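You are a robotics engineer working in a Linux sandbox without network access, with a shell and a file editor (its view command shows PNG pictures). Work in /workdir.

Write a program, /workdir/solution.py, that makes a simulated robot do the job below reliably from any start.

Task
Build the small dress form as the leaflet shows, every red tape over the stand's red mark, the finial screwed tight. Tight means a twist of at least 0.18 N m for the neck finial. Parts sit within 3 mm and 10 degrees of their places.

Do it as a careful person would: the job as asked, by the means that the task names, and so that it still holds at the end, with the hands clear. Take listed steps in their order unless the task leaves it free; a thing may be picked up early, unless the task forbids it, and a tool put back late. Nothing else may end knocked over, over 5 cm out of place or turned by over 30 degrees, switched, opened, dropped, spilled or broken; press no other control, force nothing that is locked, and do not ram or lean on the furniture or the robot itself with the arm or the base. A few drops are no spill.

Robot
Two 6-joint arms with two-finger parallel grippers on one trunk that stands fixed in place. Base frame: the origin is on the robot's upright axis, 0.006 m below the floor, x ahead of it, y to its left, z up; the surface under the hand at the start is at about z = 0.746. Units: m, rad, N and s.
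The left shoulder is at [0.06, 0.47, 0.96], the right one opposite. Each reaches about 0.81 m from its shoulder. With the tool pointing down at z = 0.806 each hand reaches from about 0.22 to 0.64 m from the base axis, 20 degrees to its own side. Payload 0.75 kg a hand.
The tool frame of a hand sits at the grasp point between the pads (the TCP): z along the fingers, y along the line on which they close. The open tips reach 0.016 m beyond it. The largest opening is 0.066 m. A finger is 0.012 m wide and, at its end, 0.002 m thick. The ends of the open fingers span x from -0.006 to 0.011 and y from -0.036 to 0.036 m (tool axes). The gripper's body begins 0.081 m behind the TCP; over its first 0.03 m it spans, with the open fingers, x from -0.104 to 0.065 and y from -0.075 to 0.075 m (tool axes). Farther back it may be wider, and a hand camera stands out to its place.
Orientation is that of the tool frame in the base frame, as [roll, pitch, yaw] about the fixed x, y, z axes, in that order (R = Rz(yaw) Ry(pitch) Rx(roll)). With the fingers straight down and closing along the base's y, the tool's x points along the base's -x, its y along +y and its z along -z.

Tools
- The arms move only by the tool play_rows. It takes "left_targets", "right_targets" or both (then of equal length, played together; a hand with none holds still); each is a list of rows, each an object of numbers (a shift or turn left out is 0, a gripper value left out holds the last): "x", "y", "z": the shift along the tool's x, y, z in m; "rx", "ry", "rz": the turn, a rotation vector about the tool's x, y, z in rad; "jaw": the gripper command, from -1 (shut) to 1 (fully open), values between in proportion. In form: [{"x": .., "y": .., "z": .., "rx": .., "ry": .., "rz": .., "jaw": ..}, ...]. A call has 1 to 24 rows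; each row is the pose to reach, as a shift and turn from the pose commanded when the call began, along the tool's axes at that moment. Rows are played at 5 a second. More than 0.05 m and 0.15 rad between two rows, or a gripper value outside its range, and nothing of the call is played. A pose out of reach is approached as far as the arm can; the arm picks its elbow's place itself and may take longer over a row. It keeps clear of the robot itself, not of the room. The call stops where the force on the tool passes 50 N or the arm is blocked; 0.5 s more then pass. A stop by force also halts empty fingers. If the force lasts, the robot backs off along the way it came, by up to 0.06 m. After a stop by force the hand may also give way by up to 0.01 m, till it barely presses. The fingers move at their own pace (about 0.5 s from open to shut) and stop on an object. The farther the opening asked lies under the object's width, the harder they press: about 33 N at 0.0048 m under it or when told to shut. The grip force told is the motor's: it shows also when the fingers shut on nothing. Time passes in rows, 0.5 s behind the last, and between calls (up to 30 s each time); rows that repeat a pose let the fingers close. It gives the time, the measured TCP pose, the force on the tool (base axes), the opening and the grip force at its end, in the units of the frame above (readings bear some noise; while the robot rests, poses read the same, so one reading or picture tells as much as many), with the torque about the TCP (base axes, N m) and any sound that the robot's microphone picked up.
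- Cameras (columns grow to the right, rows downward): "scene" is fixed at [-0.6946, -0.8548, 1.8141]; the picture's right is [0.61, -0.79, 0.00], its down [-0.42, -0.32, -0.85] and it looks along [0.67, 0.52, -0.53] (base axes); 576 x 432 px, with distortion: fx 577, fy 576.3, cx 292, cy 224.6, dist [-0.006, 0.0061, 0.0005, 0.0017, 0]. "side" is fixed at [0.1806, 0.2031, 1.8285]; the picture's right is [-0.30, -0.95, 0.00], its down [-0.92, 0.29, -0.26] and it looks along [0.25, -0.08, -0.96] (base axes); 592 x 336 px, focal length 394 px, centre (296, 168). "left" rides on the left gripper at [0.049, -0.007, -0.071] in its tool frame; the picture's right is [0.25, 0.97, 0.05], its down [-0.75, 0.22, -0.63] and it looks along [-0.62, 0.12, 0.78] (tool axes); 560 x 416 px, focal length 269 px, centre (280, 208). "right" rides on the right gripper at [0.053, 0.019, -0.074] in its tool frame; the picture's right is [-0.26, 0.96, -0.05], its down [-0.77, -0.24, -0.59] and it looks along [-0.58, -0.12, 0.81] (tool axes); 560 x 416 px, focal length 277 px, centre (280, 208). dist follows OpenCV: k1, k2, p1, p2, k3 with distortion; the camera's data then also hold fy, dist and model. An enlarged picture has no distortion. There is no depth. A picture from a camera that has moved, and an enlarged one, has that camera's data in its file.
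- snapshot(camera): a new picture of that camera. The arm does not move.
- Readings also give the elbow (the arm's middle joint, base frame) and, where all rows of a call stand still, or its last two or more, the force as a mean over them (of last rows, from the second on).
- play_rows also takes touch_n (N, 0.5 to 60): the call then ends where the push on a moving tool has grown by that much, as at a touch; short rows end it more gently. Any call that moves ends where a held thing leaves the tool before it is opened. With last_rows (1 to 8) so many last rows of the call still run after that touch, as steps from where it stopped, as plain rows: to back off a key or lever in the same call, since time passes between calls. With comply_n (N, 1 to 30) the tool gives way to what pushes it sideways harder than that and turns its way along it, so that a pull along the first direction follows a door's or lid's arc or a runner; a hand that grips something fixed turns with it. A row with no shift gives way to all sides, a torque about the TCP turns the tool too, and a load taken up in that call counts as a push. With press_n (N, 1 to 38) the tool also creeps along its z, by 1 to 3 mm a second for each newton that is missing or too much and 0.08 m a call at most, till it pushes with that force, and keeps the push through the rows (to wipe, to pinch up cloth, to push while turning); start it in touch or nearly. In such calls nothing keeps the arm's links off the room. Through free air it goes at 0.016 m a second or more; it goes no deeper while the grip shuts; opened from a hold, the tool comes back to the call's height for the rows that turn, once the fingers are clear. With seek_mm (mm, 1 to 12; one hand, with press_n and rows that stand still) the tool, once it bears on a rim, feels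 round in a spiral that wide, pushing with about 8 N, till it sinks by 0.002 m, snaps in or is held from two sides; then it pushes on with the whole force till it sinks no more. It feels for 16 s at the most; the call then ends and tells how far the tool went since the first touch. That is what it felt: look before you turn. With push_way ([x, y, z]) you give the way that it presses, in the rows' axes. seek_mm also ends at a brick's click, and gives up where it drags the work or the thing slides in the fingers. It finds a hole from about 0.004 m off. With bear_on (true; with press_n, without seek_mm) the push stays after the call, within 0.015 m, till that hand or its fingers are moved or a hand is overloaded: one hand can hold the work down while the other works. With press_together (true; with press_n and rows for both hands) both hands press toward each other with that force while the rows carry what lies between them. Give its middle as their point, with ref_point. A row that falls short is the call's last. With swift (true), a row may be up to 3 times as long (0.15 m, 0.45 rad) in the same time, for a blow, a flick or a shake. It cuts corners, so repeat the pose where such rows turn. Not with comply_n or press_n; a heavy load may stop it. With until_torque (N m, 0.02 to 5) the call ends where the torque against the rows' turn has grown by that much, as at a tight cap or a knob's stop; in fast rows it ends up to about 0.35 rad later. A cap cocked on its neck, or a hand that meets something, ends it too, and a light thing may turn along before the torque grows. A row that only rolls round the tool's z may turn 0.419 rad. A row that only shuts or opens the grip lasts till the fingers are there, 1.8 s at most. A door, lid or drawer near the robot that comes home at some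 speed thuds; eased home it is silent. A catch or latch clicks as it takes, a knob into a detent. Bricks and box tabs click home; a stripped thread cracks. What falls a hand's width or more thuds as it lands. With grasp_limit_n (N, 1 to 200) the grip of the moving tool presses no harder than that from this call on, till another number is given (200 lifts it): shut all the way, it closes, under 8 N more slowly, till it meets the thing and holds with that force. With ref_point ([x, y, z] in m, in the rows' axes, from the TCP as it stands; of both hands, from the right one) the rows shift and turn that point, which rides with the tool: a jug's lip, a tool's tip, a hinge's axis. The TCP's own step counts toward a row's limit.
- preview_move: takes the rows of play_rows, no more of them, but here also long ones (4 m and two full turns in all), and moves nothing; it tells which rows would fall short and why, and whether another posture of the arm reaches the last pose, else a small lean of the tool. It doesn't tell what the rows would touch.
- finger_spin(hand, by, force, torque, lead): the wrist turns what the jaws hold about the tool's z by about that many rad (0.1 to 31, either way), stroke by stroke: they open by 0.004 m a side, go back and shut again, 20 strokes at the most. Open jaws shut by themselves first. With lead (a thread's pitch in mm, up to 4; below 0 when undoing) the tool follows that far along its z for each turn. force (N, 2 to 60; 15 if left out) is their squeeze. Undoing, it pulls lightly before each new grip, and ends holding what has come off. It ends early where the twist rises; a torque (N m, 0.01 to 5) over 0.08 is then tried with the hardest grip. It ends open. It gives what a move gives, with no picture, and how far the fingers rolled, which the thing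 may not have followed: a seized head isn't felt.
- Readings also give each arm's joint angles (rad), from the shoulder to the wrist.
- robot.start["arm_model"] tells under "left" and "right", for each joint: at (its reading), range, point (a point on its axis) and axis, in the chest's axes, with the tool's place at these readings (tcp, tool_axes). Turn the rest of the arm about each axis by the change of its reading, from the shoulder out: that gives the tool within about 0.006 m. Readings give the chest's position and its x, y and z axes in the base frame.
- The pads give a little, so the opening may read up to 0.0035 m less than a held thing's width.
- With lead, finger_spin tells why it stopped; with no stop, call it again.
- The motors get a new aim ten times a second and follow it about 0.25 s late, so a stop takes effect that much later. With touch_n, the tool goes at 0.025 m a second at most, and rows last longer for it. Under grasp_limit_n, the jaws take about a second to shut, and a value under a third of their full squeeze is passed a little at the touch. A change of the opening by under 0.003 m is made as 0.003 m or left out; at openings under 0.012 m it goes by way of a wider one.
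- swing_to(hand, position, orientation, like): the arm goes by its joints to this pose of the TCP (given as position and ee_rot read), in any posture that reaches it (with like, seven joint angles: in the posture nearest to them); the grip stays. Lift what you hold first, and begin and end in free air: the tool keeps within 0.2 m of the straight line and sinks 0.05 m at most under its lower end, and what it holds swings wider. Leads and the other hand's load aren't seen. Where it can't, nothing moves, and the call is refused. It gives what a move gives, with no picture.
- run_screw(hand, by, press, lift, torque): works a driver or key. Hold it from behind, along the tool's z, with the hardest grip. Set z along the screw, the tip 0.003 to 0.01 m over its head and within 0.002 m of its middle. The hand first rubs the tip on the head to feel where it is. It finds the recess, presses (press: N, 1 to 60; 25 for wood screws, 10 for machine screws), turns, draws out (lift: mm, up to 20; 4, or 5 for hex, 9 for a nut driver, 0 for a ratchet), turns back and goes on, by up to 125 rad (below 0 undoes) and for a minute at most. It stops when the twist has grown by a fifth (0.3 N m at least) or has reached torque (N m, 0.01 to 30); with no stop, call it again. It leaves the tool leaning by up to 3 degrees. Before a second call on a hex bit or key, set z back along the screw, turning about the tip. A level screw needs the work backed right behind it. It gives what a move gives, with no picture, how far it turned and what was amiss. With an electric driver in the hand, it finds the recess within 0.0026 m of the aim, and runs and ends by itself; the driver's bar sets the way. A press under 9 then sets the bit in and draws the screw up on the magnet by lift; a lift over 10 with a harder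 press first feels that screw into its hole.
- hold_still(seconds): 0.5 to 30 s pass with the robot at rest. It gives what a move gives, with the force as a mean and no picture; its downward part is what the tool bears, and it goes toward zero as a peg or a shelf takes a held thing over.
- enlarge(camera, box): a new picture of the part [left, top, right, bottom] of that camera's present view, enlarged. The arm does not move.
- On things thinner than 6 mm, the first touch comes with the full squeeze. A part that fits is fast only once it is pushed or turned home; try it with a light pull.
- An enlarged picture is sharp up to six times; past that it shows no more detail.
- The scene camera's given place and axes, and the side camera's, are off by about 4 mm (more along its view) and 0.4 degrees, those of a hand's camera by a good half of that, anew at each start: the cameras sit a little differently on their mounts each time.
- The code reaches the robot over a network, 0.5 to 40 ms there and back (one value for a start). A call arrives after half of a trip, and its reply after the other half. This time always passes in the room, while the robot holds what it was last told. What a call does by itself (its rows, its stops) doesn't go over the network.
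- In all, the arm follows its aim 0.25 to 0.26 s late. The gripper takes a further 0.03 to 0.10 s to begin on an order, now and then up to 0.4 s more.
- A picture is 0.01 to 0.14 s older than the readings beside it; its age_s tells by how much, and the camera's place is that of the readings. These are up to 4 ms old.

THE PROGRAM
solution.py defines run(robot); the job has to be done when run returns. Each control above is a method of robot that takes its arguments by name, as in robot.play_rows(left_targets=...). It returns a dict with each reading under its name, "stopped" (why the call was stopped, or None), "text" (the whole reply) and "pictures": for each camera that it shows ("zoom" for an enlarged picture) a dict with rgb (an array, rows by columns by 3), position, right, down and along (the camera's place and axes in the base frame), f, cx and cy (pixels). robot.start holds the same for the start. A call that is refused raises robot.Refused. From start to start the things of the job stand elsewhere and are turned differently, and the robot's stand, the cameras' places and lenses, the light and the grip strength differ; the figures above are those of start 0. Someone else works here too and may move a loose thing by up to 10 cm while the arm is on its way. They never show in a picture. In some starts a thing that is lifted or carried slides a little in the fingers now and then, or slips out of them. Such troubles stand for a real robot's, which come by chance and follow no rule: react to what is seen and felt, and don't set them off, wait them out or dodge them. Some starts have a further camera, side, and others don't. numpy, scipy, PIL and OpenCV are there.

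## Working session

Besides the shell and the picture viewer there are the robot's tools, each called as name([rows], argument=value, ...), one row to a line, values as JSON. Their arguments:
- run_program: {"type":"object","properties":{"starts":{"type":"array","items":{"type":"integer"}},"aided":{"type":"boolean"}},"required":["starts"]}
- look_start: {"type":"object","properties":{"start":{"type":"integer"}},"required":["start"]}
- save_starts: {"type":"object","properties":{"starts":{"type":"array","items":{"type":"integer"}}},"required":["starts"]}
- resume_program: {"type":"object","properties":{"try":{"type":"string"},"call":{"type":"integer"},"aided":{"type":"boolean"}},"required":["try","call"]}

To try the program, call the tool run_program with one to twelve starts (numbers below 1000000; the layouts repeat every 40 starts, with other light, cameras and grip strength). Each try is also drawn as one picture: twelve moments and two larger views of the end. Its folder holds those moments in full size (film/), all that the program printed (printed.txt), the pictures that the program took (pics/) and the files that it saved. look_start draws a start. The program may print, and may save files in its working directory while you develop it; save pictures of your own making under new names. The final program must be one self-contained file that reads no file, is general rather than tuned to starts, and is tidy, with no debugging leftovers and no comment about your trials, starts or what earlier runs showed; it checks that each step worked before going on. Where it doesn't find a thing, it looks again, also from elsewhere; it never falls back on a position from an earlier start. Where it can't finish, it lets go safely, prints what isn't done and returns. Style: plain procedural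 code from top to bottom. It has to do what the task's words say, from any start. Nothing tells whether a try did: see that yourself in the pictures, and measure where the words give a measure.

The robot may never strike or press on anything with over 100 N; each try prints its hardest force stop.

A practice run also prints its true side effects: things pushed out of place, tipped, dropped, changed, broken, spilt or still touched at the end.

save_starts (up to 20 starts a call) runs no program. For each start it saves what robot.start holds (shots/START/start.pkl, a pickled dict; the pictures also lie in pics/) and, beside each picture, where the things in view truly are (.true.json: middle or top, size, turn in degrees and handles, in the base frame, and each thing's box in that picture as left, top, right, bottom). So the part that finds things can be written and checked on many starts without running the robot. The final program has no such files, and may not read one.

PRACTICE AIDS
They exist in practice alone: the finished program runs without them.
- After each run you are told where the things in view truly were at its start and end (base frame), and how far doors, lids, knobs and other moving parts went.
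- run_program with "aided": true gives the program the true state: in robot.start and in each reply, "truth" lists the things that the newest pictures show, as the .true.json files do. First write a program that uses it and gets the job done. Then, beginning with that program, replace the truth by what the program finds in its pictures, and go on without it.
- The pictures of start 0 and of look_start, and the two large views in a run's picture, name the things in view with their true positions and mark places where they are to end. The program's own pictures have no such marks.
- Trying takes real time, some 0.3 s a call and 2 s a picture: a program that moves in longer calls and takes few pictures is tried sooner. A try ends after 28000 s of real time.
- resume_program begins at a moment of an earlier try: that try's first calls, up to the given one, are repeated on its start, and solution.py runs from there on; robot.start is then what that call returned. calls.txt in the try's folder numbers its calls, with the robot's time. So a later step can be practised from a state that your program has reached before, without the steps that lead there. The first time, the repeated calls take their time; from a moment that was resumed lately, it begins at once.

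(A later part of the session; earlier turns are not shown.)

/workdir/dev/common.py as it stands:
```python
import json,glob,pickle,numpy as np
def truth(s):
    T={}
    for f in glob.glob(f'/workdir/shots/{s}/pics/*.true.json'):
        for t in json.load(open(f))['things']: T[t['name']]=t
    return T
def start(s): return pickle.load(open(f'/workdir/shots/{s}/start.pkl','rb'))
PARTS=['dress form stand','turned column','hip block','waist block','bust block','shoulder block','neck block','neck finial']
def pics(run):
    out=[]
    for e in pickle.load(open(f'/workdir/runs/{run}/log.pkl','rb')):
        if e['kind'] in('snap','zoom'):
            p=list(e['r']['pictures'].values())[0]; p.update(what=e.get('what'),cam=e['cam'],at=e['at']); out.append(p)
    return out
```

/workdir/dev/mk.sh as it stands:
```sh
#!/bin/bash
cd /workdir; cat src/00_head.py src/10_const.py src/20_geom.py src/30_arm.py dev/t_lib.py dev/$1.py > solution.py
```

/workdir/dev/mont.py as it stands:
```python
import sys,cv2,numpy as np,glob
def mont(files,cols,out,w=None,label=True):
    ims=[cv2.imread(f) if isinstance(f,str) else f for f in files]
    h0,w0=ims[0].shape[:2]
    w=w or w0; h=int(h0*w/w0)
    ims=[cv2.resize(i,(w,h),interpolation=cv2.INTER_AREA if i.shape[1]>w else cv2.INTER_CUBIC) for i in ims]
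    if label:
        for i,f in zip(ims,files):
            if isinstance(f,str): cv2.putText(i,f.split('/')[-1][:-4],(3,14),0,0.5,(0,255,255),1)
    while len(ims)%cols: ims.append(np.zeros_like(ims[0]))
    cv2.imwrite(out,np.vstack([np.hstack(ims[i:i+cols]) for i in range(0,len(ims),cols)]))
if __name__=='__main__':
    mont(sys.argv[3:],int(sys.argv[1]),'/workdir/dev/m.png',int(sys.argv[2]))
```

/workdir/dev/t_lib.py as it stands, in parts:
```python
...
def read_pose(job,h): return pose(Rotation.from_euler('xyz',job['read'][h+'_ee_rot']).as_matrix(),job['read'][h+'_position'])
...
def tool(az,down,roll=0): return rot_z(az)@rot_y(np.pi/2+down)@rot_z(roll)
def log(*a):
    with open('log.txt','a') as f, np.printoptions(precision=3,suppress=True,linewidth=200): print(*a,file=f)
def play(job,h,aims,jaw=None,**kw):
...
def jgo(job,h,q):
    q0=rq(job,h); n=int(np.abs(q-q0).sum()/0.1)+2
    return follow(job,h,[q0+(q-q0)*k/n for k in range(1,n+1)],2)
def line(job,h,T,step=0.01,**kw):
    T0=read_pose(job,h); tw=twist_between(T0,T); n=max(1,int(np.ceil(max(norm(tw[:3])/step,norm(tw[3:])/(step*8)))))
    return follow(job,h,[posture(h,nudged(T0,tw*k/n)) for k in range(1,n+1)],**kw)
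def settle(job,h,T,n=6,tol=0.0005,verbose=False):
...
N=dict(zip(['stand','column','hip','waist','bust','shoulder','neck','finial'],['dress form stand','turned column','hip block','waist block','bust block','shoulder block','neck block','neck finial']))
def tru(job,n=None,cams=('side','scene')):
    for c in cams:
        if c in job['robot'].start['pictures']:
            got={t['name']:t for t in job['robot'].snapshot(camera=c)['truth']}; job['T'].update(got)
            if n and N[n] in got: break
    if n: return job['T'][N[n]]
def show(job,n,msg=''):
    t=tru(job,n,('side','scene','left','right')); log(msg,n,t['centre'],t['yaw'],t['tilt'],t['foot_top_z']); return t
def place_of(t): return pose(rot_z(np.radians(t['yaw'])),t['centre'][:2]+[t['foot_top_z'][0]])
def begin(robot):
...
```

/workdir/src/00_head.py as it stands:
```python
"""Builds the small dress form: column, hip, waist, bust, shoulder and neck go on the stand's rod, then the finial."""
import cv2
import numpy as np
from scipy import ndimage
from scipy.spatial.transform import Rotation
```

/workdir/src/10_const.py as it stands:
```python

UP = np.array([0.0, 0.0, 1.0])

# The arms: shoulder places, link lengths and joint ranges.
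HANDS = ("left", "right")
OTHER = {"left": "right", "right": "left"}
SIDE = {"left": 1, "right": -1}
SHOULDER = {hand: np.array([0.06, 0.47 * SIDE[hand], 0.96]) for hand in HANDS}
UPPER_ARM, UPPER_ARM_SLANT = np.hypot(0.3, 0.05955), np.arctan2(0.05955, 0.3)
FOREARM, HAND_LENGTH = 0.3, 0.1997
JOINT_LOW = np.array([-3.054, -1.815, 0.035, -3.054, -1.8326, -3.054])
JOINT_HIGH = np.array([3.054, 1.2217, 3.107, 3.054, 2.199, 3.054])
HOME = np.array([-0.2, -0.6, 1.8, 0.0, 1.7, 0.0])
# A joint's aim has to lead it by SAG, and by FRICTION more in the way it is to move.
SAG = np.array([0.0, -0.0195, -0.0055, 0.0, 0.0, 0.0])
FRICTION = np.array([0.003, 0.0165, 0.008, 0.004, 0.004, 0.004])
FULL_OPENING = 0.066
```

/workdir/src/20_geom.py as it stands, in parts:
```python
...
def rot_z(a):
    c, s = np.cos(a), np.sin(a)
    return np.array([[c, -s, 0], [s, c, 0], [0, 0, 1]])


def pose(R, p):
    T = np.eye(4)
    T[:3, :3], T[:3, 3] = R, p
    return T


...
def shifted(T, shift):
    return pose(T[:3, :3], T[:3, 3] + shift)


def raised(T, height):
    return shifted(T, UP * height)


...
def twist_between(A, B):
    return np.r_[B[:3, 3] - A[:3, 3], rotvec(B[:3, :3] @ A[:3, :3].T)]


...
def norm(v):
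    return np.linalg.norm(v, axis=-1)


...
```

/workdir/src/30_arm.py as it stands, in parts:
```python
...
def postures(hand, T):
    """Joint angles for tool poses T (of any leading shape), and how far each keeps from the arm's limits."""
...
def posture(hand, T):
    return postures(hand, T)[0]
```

View /workdir/dev/m.png

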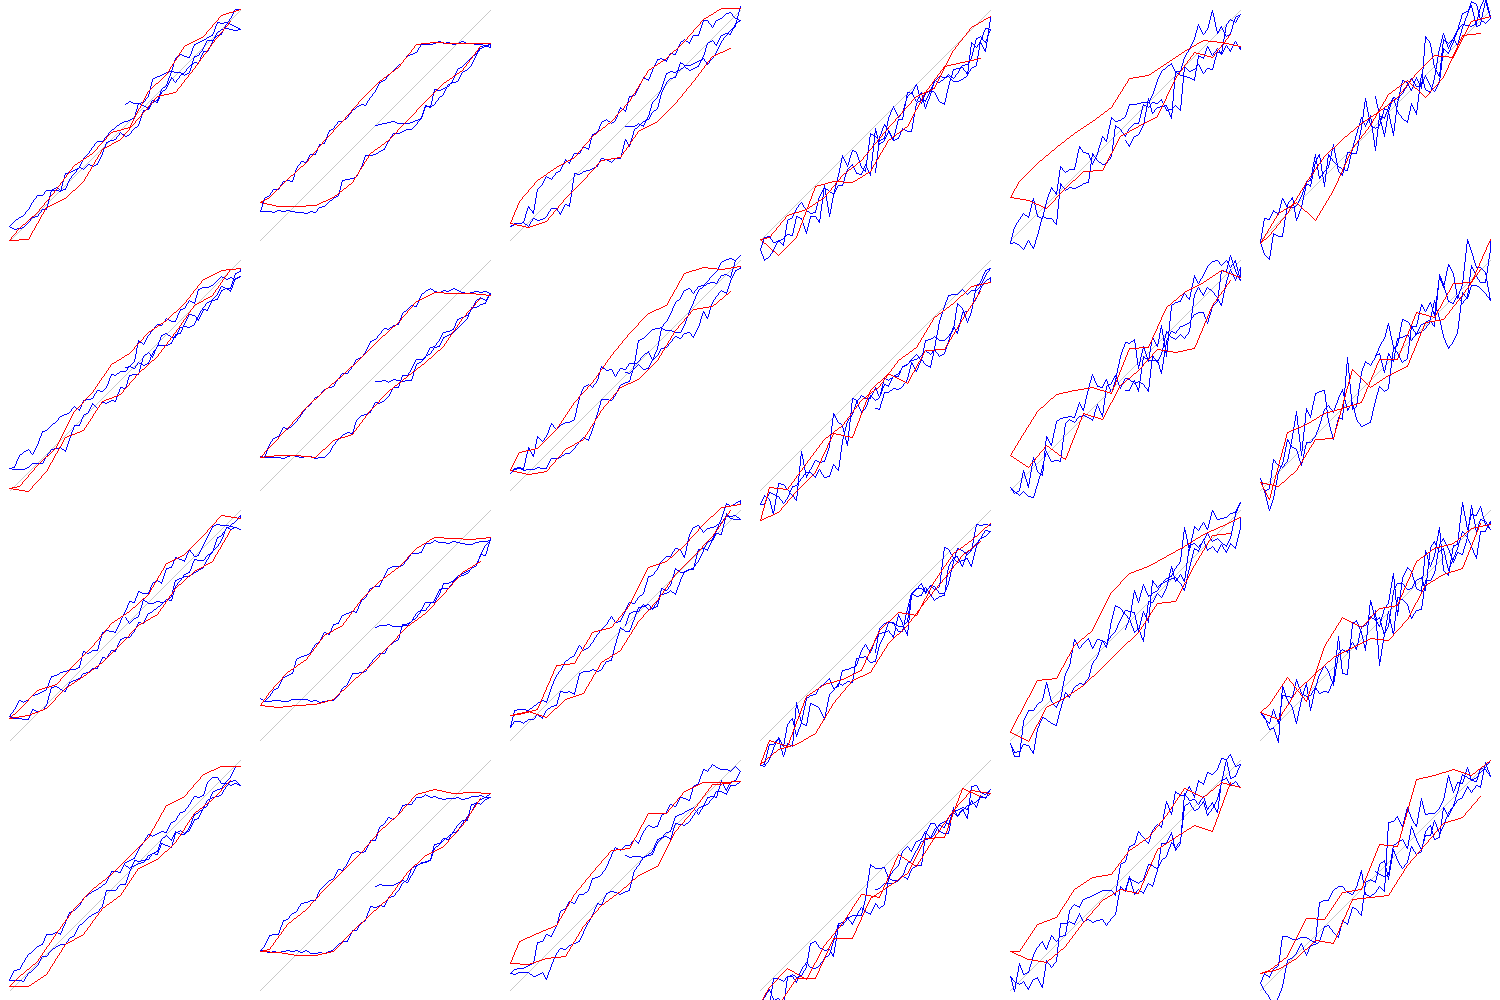

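```bash
cd /workdir && sed -i 's/^FRICTION = .*/FRICTION = np.array([0.0018, 0.0165, 0.0055, 0.001, 0.0025, 0.001])/' src/10_const.py && cd dev && cat > scan.py <<'EOF'
exec(''.join(open('/workdir/'+f).read() for f in ('src/00_head.py','src/10_const.py','src/20_geom.py','src/30_arm.py','dev/t_lib.py')))
from common import *
for s in range(40):
    T=truth(s); S=place_of(T[N['stand']]); out=[]
    for n in list(N)[1:]:
        P=place_of(T[N[n]]); ok=''; ins=''
        for h in HANDS:
            th=[0.5] if n in('column','hip','waist','bust') else [0.8,1.1,1.57] if n!='finial' else [np.pi/2]
            A=np.arange(12)*np.pi/6 if n in('column','finial') else [0,np.pi]
            a=np.array([[postures(h,np.array([P@pose(tool(a,t),UP*z) for z in(0.02,0.08)]))[1].min()>0 for a in A] for t in th])
            b=np.array([[postures(h,np.array([S@pose(tool(a,t),UP*z) for z in((0.05,0.1,0.15,0.2,0.29) if t==.5 else (0.24,0.275))]))[1].min()>0 for a in A] for t in th])
            if (a.any() and b.any()) if len(A)>2 else (a&b).any(): ok+=h[0].upper()
            elif b.any(): ok+=h[0]
        out.append('%s:%-2s'%(n[:3],ok))
    print(s,' '.join(out),np.round([norm(S[:2,3]-SHOULDER[h][:2]) for h in HANDS],2))
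EOF
python3 scan.py
```

```text
0 col:Lr hip:L  wai:L  bus:l  sho:l  nec:l  fin:   [0.65 0.68]
1 col:LR hip:r  wai:R  bus:r  sho:r  nec:R  fin:r  [0.63 0.5 ]
2 col:LR hip:l  wai:L  bus:l  sho:L  nec:L  fin:   [0.58 0.69]
3 col:Lr hip:L  wai:L  bus:l  sho:lr nec:LR fin:L  [0.45 0.59]
4 col:lR hip:l  wai:l  bus:l  sho:l  nec:l  fin:   [0.57 0.68]
5 col:lR hip:lr wai:Lr bus:Lr sho:lR nec:lR fin:   [0.59 0.6 ]
6 col:L  hip:L  wai:l  bus:l  sho:L  nec:l  fin:L  [0.38 0.81]
7 col:lR hip:L  wai:l  bus:l  sho:l  nec:l  fin:   [0.64 0.67]
8 col:lR hip:lr wai:lR bus:lr sho:lr nec:lr fin:   [0.57 0.55]
9 col:l  hip:L  wai:l  bus:l  sho:l  nec:l  fin:   [0.58 0.74]
10 col:LR hip:lr wai:Lr bus:lr sho:L  nec:L  fin:L  [0.4  0.71]
11 col:LR hip:lR wai:Lr bus:lR sho:Lr nec:lR fin:   [0.55 0.63]
12 col:LR hip:lr wai:Lr bus:lr sho:lR nec:lr fin:   [0.62 0.56]
13 col:Lr hip:l  wai:l  bus:l  sho:L  nec:l  fin:L  [0.41 0.63]
14 col:lR hip:Lr wai:lR bus:lr sho:lR nec:lR fin:R  [0.59 0.53]
15 col:l  hip:   wai:   bus:   sho:   nec:   fin:   [0.57 0.73]
16 col:lR hip:Lr wai:lr bus:lr sho:lr nec:lR fin:   [0.57 0.58]
17 col:lR hip:R  wai:r  bus:R  sho:Lr nec:lR fin:   [0.56 0.58]
18 col:LR hip:   wai:   bus:   sho:R  nec:R  fin:R  [0.71 0.39]
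19 col:LR hip:l  wai:L  bus:l  sho:l  nec:l  fin:L  [0.5  0.64]
20 col:lR hip:   wai:   bus:   sho:l  nec:l  fin:   [0.63 0.61]
21 col:lR hip:lr wai:LR bus:lr sho:L  nec:l  fin:   [0.6  0.68]
22 col:Lr hip:lr wai:lr bus:lr sho:r  nec:r  fin:   [0.67 0.63]
23 col:LR hip:   wai:   bus:   sho:r  nec:r  fin:   [0.67 0.65]
24 col:LR hip:r  wai:r  bus:r  sho:lR nec:lR fin:r  [0.58 0.5 ]
25 col:LR hip:l  wai:l  bus:l  sho:L  nec:L  fin:L  [0.48 0.7 ]
26 col:Lr hip:lr wai:Lr bus:Lr sho:Lr nec:Lr fin:l  [0.52 0.56]
27 col:Lr hip:R  wai:R  bus:r  sho:r  nec:r  fin:   [0.62 0.66]
28 col:LR hip:   wai:   bus:   sho:L  nec:L  fin:l  [0.53 0.7 ]
29 col:lR hip:r  wai:r  bus:r  sho:r  nec:R  fin:R  [0.65 0.53]
30 col:lR hip:lr wai:lR bus:lr sho:lR nec:lR fin:   [0.63 0.66]
31 col:Lr hip:L  wai:l  bus:l  sho:L  nec:l  fin:l  [0.49 0.64]
32 col:lR hip:   wai:   bus:   sho:r  nec:r  fin:   [0.62 0.65]
33 col:Lr hip:   wai:   bus:   sho:L  nec:l  fin:l  [0.5  0.71]
34 col:r  hip:R  wai:r  bus:r  sho:r  nec:r  fin:   [0.79 0.58]
35 col:lR hip:lR wai:lr bus:Lr sho:lr nec:lR fin:   [0.6  0.57]
36 col:LR hip:l  wai:L  bus:L  sho:L  nec:L  fin:L  [0.43 0.71]
37 col:LR hip:   wai:   bus:   sho:r  nec:r  fin:   [0.69 0.69]
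38 col:LR hip:l  wai:L  bus:l  sho:Lr nec:lR fin:L  [0.51 0.63]
39 col:lR hip:R  wai:R  bus:r  sho:r  nec:R  fin:   [0.67 0.6 ]
```

```bash
cd /workdir && cat >> dev/t_lib.py <<'EOF'
def via(job,h,T):
    A=read_pose(job,h)
    jgo(job,h,posture(h,raised(T,max(0,0.95-T[2,3])))); line(job,h,T,0.015)
def pick(job,h,n,G):
    P=shifted(G,-G[:3,2]*0.06); jgo(job,h,HOME); via(job,h,P); line(job,h,G); settle(job,h,G,3,0.001); job['robot'].snapshot(camera=h)
    r=play(job,h,[job['aim'][h]],jaw=-1); show(job,n,'gripped %.4f'%r[h+'_opening']); line(job,h,raised(G,0.06)); t=show(job,n,'lifted')
def put(job,h,n,G):
    jgo(job,h,posture(h,raised(G,0.06))); line(job,h,raised(G,-0.002),0.005); play(job,h,[job['aim'][h]],jaw=1); line(job,h,shifted(G,-G[:3,2]*0.06)); show(job,n,'put')
def mount(job,h,n,seat,off=(0,0),drop=False):
    robot=job['robot']
    for attempt in range(2):
        ts=tru(job,'stand'); S=place_of(ts); t=tru(job,n); P=place_of(t); H=t['size'][2]; top=ts['size'][2]
        gz=dict(column=0.0225,hip=0.024,waist=0.024,bust=0.022,shoulder=0.014,neck=0.015,finial=0.017)[n]
        th=[0.55] if n in('column','hip','waist','bust') else [0.8,1.1,1.57] if n!='finial' else [np.pi/2]
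        A=np.arange(12)*np.pi/6 if n in('column','finial') else [0,np.pi]
        C=[(min(postures(h,np.array([P@pose(tool(a,t),UP*z) for z in(0.02,0.08)]))[1].min(),postures(h,np.array([S@pose(tool(b,t),UP*z) for z in np.linspace(seat+gz,top+gz+.015,5)]))[1].min(),0.15)+t*0.01,a,b,t) for t in th for a in A for b in (A if len(A)>2 else [a])]
        m,a,b,t=max(C); log(n,'plan',m,a,b,t)
        if m>0: break
        ins=max((postures(h,np.array([S@pose(tool(b,th[0]),UP*z) for z in np.linspace(seat+gz,top+gz+.015,5)]))[1].min(),b) for b in A)[1]
        a=max((postures(h,P@pose(tool(a,1.57),UP*gz))[1],a) for a in A)[1]; g=pose(tool(a,1.57),UP*gz); pick(job,h,n,P@g)
        Q=max((pose(rot_z(y),[0.45,0.45,P[2,3]]) for y in np.arange(12)*np.pi/6),key=lambda Q:min(postures(h,Q@g)[1],postures(h,Q@pose(tool(ins,th[0]),UP*gz))[1]))
        put(job,h,n,Q@g)
    pick(job,h,n,P@pose(tool(a,t),UP*gz)); jgo(job,h,HOME)
    G=S@pose(tool(b,t),UP*(top+gz+0.012)); jgo(job,h,posture(h,G)-[0,0.12,0,0,0,0]); jgo(job,h,posture(h,G))
    for i in range(3):
        settle(job,h,G,4); t=show(job,n,'over'); e=np.r_[S[:2,3]+off-t['centre'][:2],S[2,3]+top+0.005+H/2-t['centre'][2]]; G=shifted(read_pose(job,h),e) if i<2 else G
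    robot.snapshot(camera=h); robot.enlarge(camera=h,box=[140,20,420,228])
    D=top+0.005-seat
    for d in [0.005,0.01,0.015,0.02,0.03,0.045,0.07,0.1,0.15,0.2]:
        if d>D-0.003 or drop and d>0.05: break
        line(job,h,raised(G,-d),0.004); show(job,n,'%.3f %s %s'%(d,(twist_between(raised(G,-d),read_pose(job,h))*1000).round(1),job['read'][h+'_ft_force']))
    if not drop:
        d=D+0.003; line(job,h,raised(G,-d),0.004); show(job,n,'%.3f %s %s'%(d,(twist_between(raised(G,-d),read_pose(job,h))*1000).round(1),job['read'][h+'_ft_force']))
    robot.snapshot(camera=h)
    if n=='finial': return
    play(job,h,[job['aim'][h]],jaw=1); G=read_pose(job,h); line(job,h,shifted(G,-G[:3,2]*0.07)); t=show(job,n,'released'); show(job,'stand'); robot.snapshot(camera=h)
    G=read_pose(job,h); line(job,h,raised(G,max(0.01,1.04-G[2,3])),0.02)
    return t['foot_top_z'][1]-S[2,3]
EOF
cat > dev/t3.py <<'EOF'
def run(robot):
    job=begin(robot); h='left'; tru(job); seat=0.018
    for n in list(N)[1:]: seat=mount(job,h,n,seat)
    r=robot.finger_spin(hand=h,by=6.0,torque=0.22,lead=1.0); log(r['text']); show(job,'finial','spun')
EOF
dev/mk.sh t3
```

```text
(no output)
```

run_program(starts=[36], aided=true)

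```text
start 36: the program ran to its end; ended at 879 s after 525 calls; force stops 14, the hardest at 72 N; side effects: the hand isn't clear of df finial; picture: runs/012_start36/film.png
truly, at the start (base frame, m): dress form stand middle [0.369, 0.17, 0.865], turned 179.0 degrees; turned column middle [0.481, 0.032, 0.768], turned -107.0 degrees; hip block middle [0.238, 0.412, 0.768], turned -105.0 degrees; waist block middle [0.383, 0.319, 0.766], turned -107.0 degrees; bust block middle [0.501, -0.045, 0.765], turned 113.0 degrees; shoulder block middle [0.553, 0.123, 0.762], turned 4.0 degrees; neck block middle [0.269, 0.011, 0.756], turned 176.0 degrees; neck finial middle [0.267, 0.176, 0.76], turned -133.0 degrees; dress form leaflet middle [0.634, 0.424, 0.881], turned -82.0 degrees; grey thread cone middle [0.668, 0.037, 0.807], turned 157.0 degrees
truly, at the end (base frame, m): dress form stand middle [0.46, 0.193, 0.865], turned 42.0 degrees; turned column middle [0.458, -0.008, 0.768], turned -100.0 degrees; hip block middle [0.458, 0.195, 0.787], turned 42.0 degrees; waist block middle [0.383, 0.319, 0.766], turned -107.0 degrees; bust block middle [0.462, 0.191, 0.826], turned 42.0 degrees; shoulder block middle [0.572, 0.099, 0.762], turned 13.0 degrees; neck block middle [0.46, 0.193, 0.853], turned 43.0 degrees; neck finial middle [0.46, 0.193, 0.993], turned 169.0 degrees; dress form leaflet middle [0.634, 0.424, 0.881], turned -82.0 degrees; grey thread cone middle [0.668, 0.037, 0.807], turned 157.0 degrees; floss box middle [0.368, -0.498, 0.756], turned 8.0 degrees
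truly, parts that move: pink mailer left front ear turns from 90 (shut) to 0 (open) degrees: -0 at the start, -0 to -0 on the way, -0 at the end
```

```bash
cd /workdir && cat runs/012_start36/log.txt | grep -v '^right\|^chest'; python3 dev/mont.py 6 300 $(ls runs/012_start36/pics/*zoom*.png)
```

```text
column plan 0.1555 1.5707963267948966 4.1887902047863905 0.55
gripped 0.0000 column [0.485, 0.002, 0.768] -103.0 0 [0.747, 0.789]
lifted column [0.485, 0.002, 0.768] -103.0 0 [0.747, 0.789]
over column [0.485, 0.002, 0.768] -103.0 0 [0.747, 0.789]
ODD {'left hand out of reach, approached as far as the arm can': 'row 7 (row 7: joint 5 at its end (1 is at the shoulder); short by 0.024 m and 0.0 rad)'}
ODD {'left hand out of reach, approached as far as the arm can': 'row 1 (row 1: joint 5 at its end (1 is at the shoulder); short by 0.035 m and 0.017 rad)'}
ODD {'left hand out of reach, approached as far as the arm can': 'row 1 (row 1: joint 5 at its end (1 is at the shoulder); short by 0.032 m and 0.017 rad)'}
ODD {'left hand out of reach, approached as far as the arm can': 'row 1 (row 1: joint 5 at its end (1 is at the shoulder); short by 0.03 m and 0.017 rad)'}
over column [0.485, 0.002, 0.768] -103.0 0 [0.747, 0.789]
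ODD {'left hand out of reach, approached as far as the arm can': 'row 1 (row 1: joint 5 at its end (1 is at the shoulder); short by 0.041 m and 0.0 rad)'}
ODD {'left hand out of reach, approached as far as the arm can': 'row 1 (row 1: joint 5 at its end (1 is at the shoulder); short by 0.041 m and 0.0 rad)'}
ODD {'left hand out of reach, approached as far as the arm can': 'row 1 (row 1: joint 5 at its end (1 is at the shoulder); short by 0.04 m and 0.0 rad)'}
ODD {'left hand out of reach, approached as far as the arm can': 'row 1 (row 1: joint 5 at its end (1 is at the shoulder); short by 0.039 m and 0.0 rad)'}
over column [0.485, 0.002, 0.768] -103.0 0 [0.747, 0.789]
ODD {'left hand out of reach, approached as far as the arm can': 'row 2 (row 2: joint 5 at its end (1 is at the shoulder); short by 0.005 m and 0.0 rad)'}
0.005 [ 109.1 -146.3 -216.7  -48.9  -19.4  -13.9] [0.6, -1.2, -2.8] column [0.485, 0.002, 0.768] -103.0 0 [0.747, 0.789]
ODD {'left hand out of reach, approached as far as the arm can': 'row 2 (row 2: joint 5 at its end (1 is at the shoulder); short by 0.006 m and 0.0 rad)'}
0.010 [ 105.1 -134.2 -200.5  -84.9  -42.8  -15.6] [1.1, -0.2, -2.3] column [0.485, 0.002, 0.768] -103.0 0 [0.747, 0.789]
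ODD {'left hand out of reach, approached as far as the arm can': 'row 2 (row 2: joint 5 at its end (1 is at the shoulder); short by 0.005 m and 0.0 rad)'}
0.015 [  99.7 -120.4 -184.6 -133.9  -59.3  -24.7] [0.9, -1.2, -0.3] column [0.485, 0.002, 0.768] -103.0 0 [0.747, 0.789]
ODD {'left hand out of reach, approached as far as the arm can': 'row 1 (row 1: joint 5 at its end (1 is at the shoulder); short by 0.008 m and 0.017 rad)'}
0.020 [  97.3 -113.  -173.6 -153.9  -74.5  -25.8] [0.6, -0.7, -1.9] column [0.485, 0.002, 0.768] -103.0 0 [0.747, 0.789]
ODD {'left hand out of reach, approached as far as the arm can': 'row 2 (row 2: joint 5 at its end (1 is at the shoulder); short by 0.005 m and 0.0 rad)'}
0.030 [  92.3 -100.3 -153.6 -197.4  -89.   -27.1] [1.1, -1.6, -1.4] column [0.485, 0.002, 0.768] -103.0 0 [0.747, 0.789]
ODD {'left hand out of reach, approached as far as the arm can': 'row 1 (row 1: joint 5 at its end (1 is at the shoulder); short by 0.01 m and 0.017 rad)'}
0.045 [  89.8  -93.1 -134.1 -222.8  -94.8  -29.4] [0.5, -0.5, -1.6] column [0.485, 0.002, 0.768] -103.0 0 [0.747, 0.789]
ODD {'left hand out of reach, approached as far as the arm can': 'row 1 (row 1: joint 5 at its end (1 is at the shoulder); short by 0.01 m and 0.017 rad)'}
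0.070 [  87.5  -86.2 -105.2 -234.7 -107.6  -25.4] [1.6, -0.2, -2.6] column [0.485, 0.002, 0.768] -103.0 0 [0.747, 0.789]
ODD {'left hand out of reach, approached as far as the arm can': 'row 2 (row 2: joint 5 at its end (1 is at the shoulder); short by 0.006 m and 0.017 rad)'}
0.100 [  81.5  -70.9  -66.4 -280.3 -124.2  -27.5] [1.7, -1.8, -0.1] column [0.485, 0.002, 0.768] -103.0 0 [0.747, 0.789]
ODD {'left hand out of reach, approached as far as the arm can': 'row 1 (row 1: joint 5 at its end (1 is at the shoulder); short by 0.009 m and 0.017 rad)'}
0.150 [  79.1  -63.3  -12.8 -295.8 -136.   -28.9] [1.8, -2.1, 2.1] column [0.485, 0.002, 0.768] -103.0 0 [0.747, 0.789]
ODD {'left hand out of reach, approached as far as the arm can': 'row 2 (row 2: joint 5 at its end (1 is at the shoulder); short by 0.006 m and 0.017 rad)'}
0.200 [  72.9  -48.2   39.4 -319.4 -143.2  -29.9] [2.0, -1.9, 3.0] column [0.485, 0.002, 0.768] -103.0 0 [0.747, 0.789]
ODD {'left hand out of reach, approached as far as the arm can': 'row 2 (row 2: joint 5 at its end (1 is at the shoulder); short by 0.005 m and 0.017 rad)'}
0.226 [  66.8  -34.8   65.  -344.2 -155.6  -33.3] [2.1, -1.4, 3.9] column [0.485, 0.002, 0.768] -103.0 0 [0.747, 0.789]
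ODD {'left hand out of reach, approached as far as the arm can': 'row 1 (row 1: joint 5 at its end (1 is at the shoulder); short by 0.01 m and 0.017 rad)'}
released column [0.485, 0.002, 0.768] -103.0 0 [0.747, 0.789]
 stand [0.369, 0.17, 0.865] 179.0 0 [0.747, 0.982]
hip plan -0.054033259456594214 3.141592653589793 3.141592653589793 0.55
ODD {'stopped': 'stopped in row 7 (left hand): the force on the tool passed its limit at 69 N (the readings are from after the stop); the commanded pose is now the measured one', 'left hand out of reach, approached as far as the arm can': "row 7 (row 7: the arm would meet the robot's body; short by 0.007 m and 0.0 rad)", 'stopped in row 7 (left hand)': 'the force on the tool passed its limit at 69 N (the readings are from after the stop); the commanded pose is now the measured one'}
ODD {'stopped': 'stopped in row 1 (left hand): the force on the tool passed its limit at 72 N (the readings are from after the stop); the commanded pose is now the measured one', 'left hand out of reach, approached as far as the arm can': "row 1 (row 1: the arm would meet the robot's body; short by 0.008 m and 0.017 rad)", 'stopped in row 1 (left hand)': 'the force on the tool passed its limit at 72 N (the readings are from after the stop); the commanded pose is now the measured one'}
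ODD {'left hand out of reach, approached as far as the arm can': "row 1 (row 1: the arm would meet the robot's body; short by 0.009 m and 0.017 rad)"}
gripped 0.0499 hip [0.245, 0.406, 0.769] -109.0 1 [0.747, 0.79]
lifted hip [0.24, 0.409, 0.827] -109.0 1 [0.805, 0.849]
put hip [0.454, 0.444, 0.768] 87.0 0 [0.747, 0.789]
hip plan 0.1555 3.141592653589793 3.141592653589793 0.55
ODD {'stopped': 'stopped in row 1 (left hand): the force on the tool passed its limit at 54 N (the readings are from after the stop); the commanded pose is now the measured one', 'stopped in row 1 (left hand)': 'the force on the tool passed its limit at 54 N (the readings are from after the stop); the commanded pose is now the measured one'}
gripped 0.0493 hip [0.447, 0.44, 0.768] 85.0 0 [0.747, 0.79]
lifted hip [0.447, 0.44, 0.826] 86.0 1 [0.804, 0.848]
over hip [0.361, 0.152, 1.024] 173.0 6 [0.998, 1.05]
over hip [0.367, 0.168, 1.009] 173.0 6 [0.983, 1.034]
over hip [0.37, 0.169, 1.012] 172.0 6 [0.986, 1.037]
0.005 [ -1.8   1.7   3.2   1.3 -19.1  -5.7] [-0.4, 0.4, 1.6] hip [0.367, 0.172, 1.006] 172.0 7 [0.98, 1.032]
0.010 [ -1.9  -0.6   6.4  -6.1 -26.7  -0.8] [-0.9, 0.8, 0.7] hip [0.366, 0.17, 1.004] 173.0 7 [0.978, 1.031]
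0.015 [ -2.6   0.2   4.8   1.5 -23.2  -6.8] [-0.1, -1.3, 1.4] hip [0.365, 0.17, 0.997] 172.0 7 [0.971, 1.023]
0.020 [ -2.   -1.1   6.3  -3.9 -22.8  -4.3] [-1.2, 0.3, 0.2] hip [0.366, 0.169, 0.994] 172.0 7 [0.968, 1.02]
0.030 [ -1.8  -0.4  11.1  -8.1 -36.6  -4.4] [-3.6, 0.2, 9.3] hip [0.365, 0.17, 0.988] 172.0 7 [0.962, 1.015]
0.045 [  1.1  -1.   22.3 -27.9 -56.9  -4.5] [-2.2, 2.1, 15.7] hip [0.368, 0.169, 0.984] 173.0 6 [0.958, 1.01]
0.070 [ -0.7   0.    5.4   5.1 -27.4  -9.9] [1.3, -1.4, 1.5] hip [0.366, 0.17, 0.94] 173.0 1 [0.918, 0.962]
0.100 [ -0.8   0.8   4.9   6.6 -20.5 -12.2] [-0.7, -1.2, 1.7] hip [0.365, 0.172, 0.908] 173.0 1 [0.886, 0.93]
0.150 [  0.4   0.4   3.7   5.5 -21.5  -7.9] [-3.8, 1.6, 2.3] hip [0.365, 0.173, 0.855] 173.0 2 [0.832, 0.877]
0.202 [  2.    0.    4.7   6.3 -25.5  -3.2] [-0.9, 3.2, 2.4] hip [0.366, 0.174, 0.802] 174.0 1 [0.78, 0.824]
released hip [0.366, 0.174, 0.787] 173.0 0 [0.766, 0.808]
 stand [0.366, 0.176, 0.865] 173.0 0 [0.747, 0.982]
waist plan 0.1555 3.141592653589793 3.141592653589793 0.55
ODD {'stopped': 'stopped in row 6 (left hand): the force on the tool passed its limit at 57 N (the readings are from after the stop); the commanded pose is now the measured one', 'stopped in row 6 (left hand)': 'the force on the tool passed its limit at 57 N (the readings are from after the stop); the commanded pose is now the measured one'}
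ODD {'stopped': 'stopped in row 7 (left hand): the force on the tool passed its limit at 61 N (the readings are from after the stop); the commanded pose is now the measured one', 'stopped in row 7 (left hand)': 'the force on the tool passed its limit at 61 N (the readings are from after the stop); the commanded pose is now the measured one'}
ODD {'stopped': 'stopped in row 3 (left hand): the force on the tool passed its limit at 68 N (the readings are from after the stop); the commanded pose is now the measured one', 'stopped in row 3 (left hand)': 'the force on the tool passed its limit at 68 N (the readings are from after the stop); the commanded pose is now the measured one'}
ODD {'stopped': 'stopped in row 3 (left hand): the force on the tool passed its limit at 62 N (the readings are from after the stop); the commanded pose is now the measured one', 'stopped in row 3 (left hand)': 'the force on the tool passed its limit at 62 N (the readings are from after the stop); the commanded pose is now the measured one'}
ODD {'stopped': 'stopped in row 3 (left hand): the force on the tool passed its limit at 72 N (the readings are from after the stop); the commanded pose is now the measured one', 'stopped in row 3 (left hand)': 'the force on the tool passed its limit at 72 N (the readings are from after the stop); the commanded pose is now the measured one'}
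gripped 0.0000 waist [0.383, 0.319, 0.766] -107.0 0 [0.747, 0.785]
ODD {'stopped': 'stopped in row 8 (left hand): the force on the tool passed its limit at 60 N (the readings are from after the stop); the commanded pose is now the measured one', 'stopped in row 8 (left hand)': 'the force on the tool passed its limit at 60 N (the readings are from after the stop); the commanded pose is now the measured one'}
lifted waist [0.383, 0.319, 0.766] -107.0 0 [0.747, 0.785]
over waist [0.383, 0.319, 0.766] -107.0 0 [0.747, 0.785]
over waist [0.383, 0.319, 0.766] -107.0 0 [0.747, 0.785]
over waist [0.383, 0.319, 0.766] -107.0 0 [0.747, 0.785]
0.005 [ -33.8  168.8 -181.7  -17.6  -10.7    5.6] [0.0, 0.7, 1.3] waist [0.383, 0.319, 0.766] -107.0 0 [0.747, 0.785]
0.010 [ -32.6  154.3 -193.1   16.    -8.8   -1.4] [0.0, -3.1, -1.1] waist [0.383, 0.319, 0.766] -107.0 0 [0.747, 0.785]
0.015 [ -35.9  171.  -166.6  -27.4  -14.1   -1.9] [-1.1, 0.4, -0.5] waist [0.383, 0.319, 0.766] -107.0 0 [0.747, 0.785]
0.020 [ -33.8  161.5 -171.5  -19.7  -11.5   -2.9] [-0.7, 2.1, 0.2] waist [0.383, 0.319, 0.766] -107.0 0 [0.747, 0.785]
0.030 [ -31.3  147.8 -180.7   15.4   -5.7   -3.2] [0.9, -5.7, 1.7] waist [0.383, 0.319, 0.766] -107.0 0 [0.747, 0.785]
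0.045 [ -33.3  157.  -148.7  -24.9  -14.1   -6.6] [-0.1, -0.4, -0.2] waist [0.383, 0.319, 0.766] -107.0 0 [0.747, 0.785]
0.070 [ -30.1  143.3 -138.8  -16.6  -10.7   -2.7] [-0.9, 3.1, -1.4] waist [0.383, 0.319, 0.766] -107.0 0 [0.747, 0.785]
0.100 [ -27.8  131.3 -120.8  -11.   -15.1   -4.4] [0.0, -1.2, 2.3] waist [0.383, 0.319, 0.766] -107.0 0 [0.747, 0.785]
0.150 [-24.  111.4 -91.4 -16.3 -12.7  -5.9] [-1.2, 2.3, -0.9] waist [0.383, 0.319, 0.766] -107.0 0 [0.747, 0.785]
0.183 [-21.7  98.4 -73.4 -16.7 -11.7  -2.7] [-0.9, 1.1, 0.1] waist [0.383, 0.319, 0.766] -107.0 0 [0.747, 0.785]
released waist [0.383, 0.319, 0.766] -107.0 0 [0.747, 0.785]
 stand [0.397, 0.208, 0.865] 169.0 0 [0.747, 0.982]
bust plan 0.04925016021233674 3.141592653589793 3.141592653589793 0.55
gripped 0.0462 bust [0.49, -0.05, 0.765] 112.0 0 [0.747, 0.783]
lifted bust [0.495, -0.047, 0.824] 113.0 1 [0.806, 0.843]
over bust [0.384, 0.19, 1.029] 164.0 6 [1.006, 1.051]
over bust [0.394, 0.209, 1.011] 164.0 6 [0.988, 1.033]
over bust [0.397, 0.209, 1.005] 164.0 6 [0.982, 1.027]
0.005 [ 0.1  0.5  4.8 -9.7 -9.8  0.2] [0.5, -0.5, 0.1] bust [0.397, 0.209, 1.004] 164.0 7 [0.981, 1.027]
0.010 [  0.1   1.    8.6 -15.8 -16.2   1.6] [0.1, 0.1, 1.3] bust [0.397, 0.209, 1.002] 164.0 7 [0.979, 1.025]
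0.015 [  0.1   0.3  12.1 -19.9 -21.7  -5.6] [-1.3, 0.2, 4.6] bust [0.396, 0.209, 1.001] 164.0 8 [0.977, 1.024]
0.020 [  0.3   0.8  17.4 -26.6 -32.1  -2.2] [-1.3, 1.6, 10.3] bust [0.397, 0.209, 1.001] 164.0 8 [0.977, 1.024]
0.030 [  1.6   0.1  28.2 -35.2 -55.4  -3.8] [-5.7, 4.1, 17.5] bust [0.397, 0.209, 1.001] 164.0 9 [0.977, 1.025]
0.045 [  5.5  -1.   43.7 -56.  -92.2  -2.7] [-1.0, 1.5, 27.1] bust [0.401, 0.208, 1.001] 164.0 7 [0.98, 1.021]
0.070 [  10.4   -0.5   57.9  -80.5 -119.2    9.1] [-6.6, 11.0, 35.1] bust [0.407, 0.209, 0.991] 161.0 31 [0.955, 1.027]
ODD {'stopped': 'stopped in row 24 (left hand): the arm was blocked; the commanded pose is now the measured one', 'stopped in row 24 (left hand)': 'the arm was blocked; the commanded pose is now the measured one'}
0.100 [  14.3   -4.5   88.4 -140.7 -176.5   10.6] [-2.3, 0.3, 0.5] bust [0.411, 0.206, 0.991] 160.0 30 [0.955, 1.028]
ODD {'stopped': 'stopped in row 24 (left hand): the force on the tool passed its limit at 50 N (the readings are from after the stop); the commanded pose is now the measured one', 'stopped in row 24 (left hand)': 'the force on the tool passed its limit at 50 N (the readings are from after the stop); the commanded pose is now the measured one'}
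0.150 [  18.    -7.3  138.9 -193.5 -239.6   16. ] [-0.9, 1.5, 2.9] bust [0.414, 0.204, 0.991] 159.0 28 [0.955, 1.027]
ODD {'stopped': 'stopped in row 23 (left hand): the force on the tool passed its limit at 50 N (the readings are from after the stop); the commanded pose is now the measured one', 'stopped in row 23 (left hand)': 'the force on the tool passed its limit at 50 N (the readings are from after the stop); the commanded pose is now the measured one'}
0.206 [ 2.180e+01 -1.050e+01  1.950e+02 -2.135e+02 -3.156e+02 -2.000e-01] [-0.3, 0.2, 0.4] bust [0.418, 0.202, 0.991] 159.0 26 [0.956, 1.025]
ODD {'heard': 'thud'}
released bust [0.407, 0.204, 0.826] 170.0 0 [0.808, 0.844]
 stand [0.406, 0.201, 0.865] 170.0 0 [0.747, 0.982]
shoulder plan 0.07983248894903754 0 0 1.1
ODD {'stopped': 'stopped in row 1 (left hand): the force on the tool passed its limit at 50 N (the readings are from after the stop); the commanded pose is now the measured one', 'stopped in row 1 (left hand)': 'the force on the tool passed its limit at 50 N (the readings are from after the stop); the commanded pose is now the measured one'}
gripped 0.0000 shoulder [0.574, 0.098, 0.762] 13.0 0 [0.747, 0.778]
lifted shoulder [0.572, 0.099, 0.762] 13.0 0 [0.747, 0.778]
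over shoulder [0.572, 0.099, 0.762] 13.0 0 [0.747, 0.778]
ODD {'left hand out of reach, approached as far as the arm can': 'row 4 (row 4: joint 5 at its end (1 is at the shoulder); short by 0.019 m and 0.0 rad)'}
ODD {'left hand out of reach, approached as far as the arm can': 'row 1 (row 1: joint 5 at its end (1 is at the shoulder); short by 0.032 m and 0.0 rad)'}
ODD {'left hand out of reach, approached as far as the arm can': 'row 1 (row 1: joint 5 at its end (1 is at the shoulder); short by 0.032 m and 0.0 rad)'}
ODD {'left hand out of reach, approached as far as the arm can': 'row 1 (row 1: joint 5 at its end (1 is at the shoulder); short by 0.04 m and 0.0 rad)'}
over shoulder [0.572, 0.099, 0.762] 13.0 0 [0.747, 0.778]
ODD {'left hand out of reach, approached as far as the arm can': 'row 1 (row 1: joint 5 at its end (1 is at the shoulder); short by 0.034 m and 0.0 rad)'}
ODD {'left hand out of reach, approached as far as the arm can': 'row 1 (row 1: joint 5 at its end (1 is at the shoulder); short by 0.038 m and 0.0 rad)'}
ODD {'left hand out of reach, approached as far as the arm can': 'row 1 (row 1: joint 5 at its end (1 is at the shoulder); short by 0.037 m and 0.0 rad)'}
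ODD {'left hand out of reach, approached as far as the arm can': 'row 1 (row 1: joint 5 at its end (1 is at the shoulder); short by 0.035 m and 0.0 rad)'}
over shoulder [0.572, 0.099, 0.762] 13.0 0 [0.747, 0.778]
ODD {'left hand out of reach, approached as far as the arm can': 'row 2 (row 2: joint 5 at its end (1 is at the shoulder); short by 0.005 m and 0.0 rad)'}
0.005 [ 139.2  -86.9 -207.1  -45.7  -49.4    4.5] [3.9, -2.8, 1.6] shoulder [0.572, 0.099, 0.762] 13.0 0 [0.747, 0.778]
ODD {'left hand out of reach, approached as far as the arm can': 'row 2 (row 2: joint 5 at its end (1 is at the shoulder); short by 0.005 m and 0.0 rad)'}
0.010 [ 129.3  -81.6 -187.4  -68.1  -89.8    4.4] [4.1, -1.7, 0.9] shoulder [0.572, 0.099, 0.762] 13.0 0 [0.747, 0.778]
ODD {'left hand out of reach, approached as far as the arm can': 'row 2 (row 2: joint 5 at its end (1 is at the shoulder); short by 0.006 m and 0.0 rad)'}
0.015 [ 120.1  -76.3 -168.9  -95.5 -129.1    5.5] [2.2, -0.9, -0.8] shoulder [0.572, 0.099, 0.762] 13.0 0 [0.747, 0.778]
ODD {'left hand out of reach, approached as far as the arm can': 'row 2 (row 2: joint 5 at its end (1 is at the shoulder); short by 0.006 m and 0.017 rad)'}
0.020 [ 109.3  -70.6 -150.6 -123.  -168.    -0.5] [-0.4, -0.7, -2.4] shoulder [0.572, 0.099, 0.762] 13.0 0 [0.747, 0.778]
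ODD {'left hand out of reach, approached as far as the arm can': 'row 2 (row 2: joint 5 at its end (1 is at the shoulder); short by 0.006 m and 0.017 rad)'}
0.030 [  98.5  -64.4 -127.3 -150.3 -206.    -1.3] [1.0, -0.1, -0.6] shoulder [0.572, 0.099, 0.762] 13.0 0 [0.747, 0.778]
ODD {'left hand out of reach, approached as far as the arm can': 'row 1 (row 1: joint 5 at its end (1 is at the shoulder); short by 0.008 m and 0.0 rad)'}
0.045 [  94.6  -61.9 -107.6 -161.  -222.1   -2. ] [3.4, -1.4, 1.2] shoulder [0.572, 0.099, 0.762] 13.0 0 [0.747, 0.778]
ODD {'left hand out of reach, approached as far as the arm can': 'row 1 (row 1: joint 5 at its end (1 is at the shoulder); short by 0.009 m and 0.017 rad)'}
0.070 [  90.   -59.3  -77.7 -171.  -235.2   -2.7] [0.6, -0.7, 0.0] shoulder [0.572, 0.099, 0.762] 13.0 0 [0.747, 0.778]
ODD {'left hand out of reach, approached as far as the arm can': 'row 1 (row 1: joint 5 at its end (1 is at the shoulder); short by 0.009 m and 0.017 rad)'}
0.100 [  83.7  -56.1  -42.  -184.1 -253.8   -1.3] [1.9, -0.4, -0.4] shoulder [0.572, 0.099, 0.762] 13.0 0 [0.747, 0.778]
ODD {'left hand out of reach, approached as far as the arm can': 'row 2 (row 2: joint 5 at its end (1 is at the shoulder); short by 0.004 m and 0.017 rad)'}
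0.147 [  70.8  -48.7   13.4 -205.1 -282.8   -2.4] [3.4, -2.0, 3.4] shoulder [0.572, 0.099, 0.762] 13.0 0 [0.747, 0.778]
ODD {'left hand out of reach, approached as far as the arm can': 'row 1 (row 1: joint 5 at its end (1 is at the shoulder); short by 0.01 m and 0.0 rad)'}
released shoulder [0.572, 0.099, 0.762] 13.0 0 [0.747, 0.778]
 stand [0.406, 0.201, 0.865] 170.0 0 [0.747, 0.982]
ODD {'left hand out of reach, approached as far as the arm can': 'row 1 (row 1: joint 5 at its end (1 is at the shoulder); short by 0.012 m and 0.0 rad)'}
neck plan 0.1657 3.141592653589793 3.141592653589793 1.57
gripped 0.0227 neck [0.269, -0.008, 0.756] 178.0 0 [0.747, 0.765]
lifted neck [0.272, -0.006, 0.82] 178.0 1 [0.811, 0.829]
over neck [0.411, 0.192, 1.008] 173.0 3 [0.998, 1.017]
over neck [0.406, 0.201, 0.995] 173.0 3 [0.985, 1.005]
over neck [0.407, 0.201, 1.001] 173.0 3 [0.991, 1.011]
0.005 [  0.9  -0.4   5.9  -6.  -11.1  -0.1] [4.3, -2.3, 1.9] neck [0.407, 0.2, 0.999] 173.0 3 [0.989, 1.009]
0.010 [  1.3  -1.1   8.2 -10.8 -15.4  -0.2] [1.4, -0.7, 1.1] neck [0.408, 0.2, 0.996] 173.0 3 [0.986, 1.006]
0.015 [  0.9  -1.1   9.2 -11.8 -15.2   1.8] [1.8, -1.8, 1.7] neck [0.407, 0.199, 0.992] 173.0 3 [0.982, 1.002]
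0.020 [  1.3  -1.1  13.  -18.6 -25.2  -0.4] [1.7, -1.8, 10.2] neck [0.408, 0.2, 0.991] 173.0 4 [0.981, 1.001]
0.030 [  0.9  -1.3  14.5 -22.9 -26.5  -0.5] [-0.7, -0.2, 2.1] neck [0.407, 0.199, 0.983] 173.0 4 [0.973, 0.993]
0.045 [  1.2  -0.6  14.7 -20.5 -24.9   1.6] [-0.3, -0.5, 1.8] neck [0.407, 0.2, 0.968] 173.0 4 [0.958, 0.978]
0.070 [  2.3  -0.9  15.  -18.9 -27.2  -0.4] [-0.2, 0.3, 1.4] neck [0.409, 0.199, 0.943] 172.0 2 [0.933, 0.952]
0.100 [  2.9  -1.4  15.4 -21.4 -29.8  -0.5] [1.7, -0.2, 1.9] neck [0.409, 0.199, 0.913] 172.0 2 [0.904, 0.923]
0.150 [  9.4  -5.9  33.5 -42.  -66.8  -0.5] [-4.8, 3.4, 22.7] neck [0.415, 0.193, 0.882] 172.0 1 [0.873, 0.891]
ODD {'stopped': 'stopped in row 18 (left hand): the force on the tool passed its limit at 53 N (the readings are from after the stop); the commanded pose is now the measured one', 'stopped in row 18 (left hand)': 'the force on the tool passed its limit at 53 N (the readings are from after the stop); the commanded pose is now the measured one'}
0.200 [  18.4  -12.9   80.7  -87.8 -124.6   -9.4] [-0.6, 0.1, 1.4] neck [0.425, 0.185, 0.881] 171.0 4 [0.871, 0.891]
ODD {'stopped': 'stopped in row 16 (left hand): the force on the tool passed its limit at 51 N (the readings are from after the stop); the commanded pose is now the measured one', 'stopped in row 16 (left hand)': 'the force on the tool passed its limit at 51 N (the readings are from after the stop); the commanded pose is now the measured one'}
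0.213 [  21.6  -14.5   92.3 -105.9 -150.    -5.7] [-1.9, 0.6, 2.8] neck [0.428, 0.183, 0.88] 171.0 4 [0.87, 0.891]
released neck [0.428, 0.183, 0.853] 172.0 0 [0.844, 0.862]
 stand [0.428, 0.183, 0.865] 171.0 0 [0.747, 0.982]
finial plan 0.16570796326794895 5.759586531581287 5.235987755982989 1.5707963267948966
gripped 0.0219 finial [0.267, 0.175, 0.761] -133.0 1 [0.747, 0.774]
lifted finial [0.274, 0.165, 0.83] -133.0 4 [0.816, 0.844]
over finial [0.431, 0.165, 1.013] 142.0 3 [0.999, 1.027]
over finial [0.427, 0.183, 1.003] 142.0 3 [0.989, 1.018]
over finial [0.428, 0.183, 1.004] 142.0 3 [0.99, 1.018]
0.005 [ 0.4 -0.5  5.  -3.3 -5.5 -1.9] [1.9, -2.9, 1.7] finial [0.429, 0.183, 1.002] 142.0 4 [0.987, 1.016]
0.010 [ 0.3 -0.4  4.1 -4.8 -7.1 -1.9] [2.5, -2.7, 2.2] finial [0.428, 0.183, 0.996] 142.0 4 [0.982, 1.01]
0.015 [  0.4  -0.5   8.6  -6.9 -10.1  -1.9] [0.4, -1.1, 10.8] finial [0.428, 0.183, 0.995] 142.0 4 [0.981, 1.01]
0.020 [  0.1  -0.1  10.5 -14.2 -16.1   4.2] [1.0, -0.5, 10.8] finial [0.429, 0.183, 0.993] 143.0 0 [0.98, 1.006]
0.030 [  0.4  -0.2  20.3 -24.6 -28.5   0.5] [-1.3, 2.7, 15.3] finial [0.429, 0.183, 0.993] 143.0 0 [0.98, 1.006]
0.045 [  2.4  -1.1  31.3 -41.  -52.8   1.4] [-3.4, 2.4, 22.6] finial [0.43, 0.182, 0.993] 144.0 0 [0.98, 1.006]
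0.070 [  5.5  -3.3  42.3 -59.3 -84.   -0.9] [-4.1, 4.4, 26.4] finial [0.432, 0.181, 0.993] 144.0 0 [0.98, 1.006]
0.100 [  8.6  -7.4  50.1 -80.  -87.3  15.4] [-0.4, 2.9, 33.1] finial [0.432, 0.18, 0.993] 136.0 0 [0.98, 1.006]
0.129 [  10.9  -10.6   60.8  -96.2 -102.8   28.5] [-1.8, 3.0, 42.0] finial [0.433, 0.179, 0.993] 139.0 0 [0.98, 1.006]
time_s: 879.5
left_position: [0.4214, 0.2095, 0.9428]
left_ee_rot: [3.119, -0.026, -0.117]
left_ft_force: [1.5, -1.9, 0.9]
left_mean force: [1.54, -1.5, 1.21]
left_torque: [0.08, 0.07, 0.0]
left_opening: 0.0
left_grasp_force: 11.5
left_joint angles: [0.621, 0.318, 0.0, 1.536, 0.007, 1.253, -2.639]
left_elbow: [0.1821, 0.3819, 1.2262]
stops so far: 15, the hardest at 72 N
fingers rolled: 5.236
strokes: 2
stopped: the grip shut on nothing
spun finial [0.46, 0.193, 0.993] 169.0 0 [0.979, 1.006]
```

```bash
cd /workdir
cat > dev/t4.py <<'EOF'
def run(robot):
    job=begin(robot); out=[]
    def snap(c,what,box=None):
        r=robot.enlarge(camera=c,box=box) if box else robot.snapshot(camera=c); p=list(r['pictures'].values())[0]
        p.update(what=what,cam=c,at={k:v for k,v in job['read'].items() if k not in('pictures','truth')}); out.append(p)
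    for h in HANDS:
        jgo(job,h,posture(h,pose(tool(0,1.9),[0.3,0.3*SIDE[h],0.93])))
        for jaw in (-1,-0.3,0.5,1): play(job,h,[job['aim'][h]],jaw=jaw); snap(h,'jaw')
        jgo(job,h,HOME)
    jgo(job,'right',posture('right',pose(tool(1.57,0.65),[0.3,-0.10,1.15])))
    for az in (0,-np.pi/2,np.pi/2):
        jgo(job,'left',posture('left',pose(tool(az,np.pi/2),[0.3,0.15,1.08]))); snap('right','other')
    pickle.dump(out,open('pics.pkl','wb'))
EOF
dev/mk.sh t4
```

```text
(no output)
```

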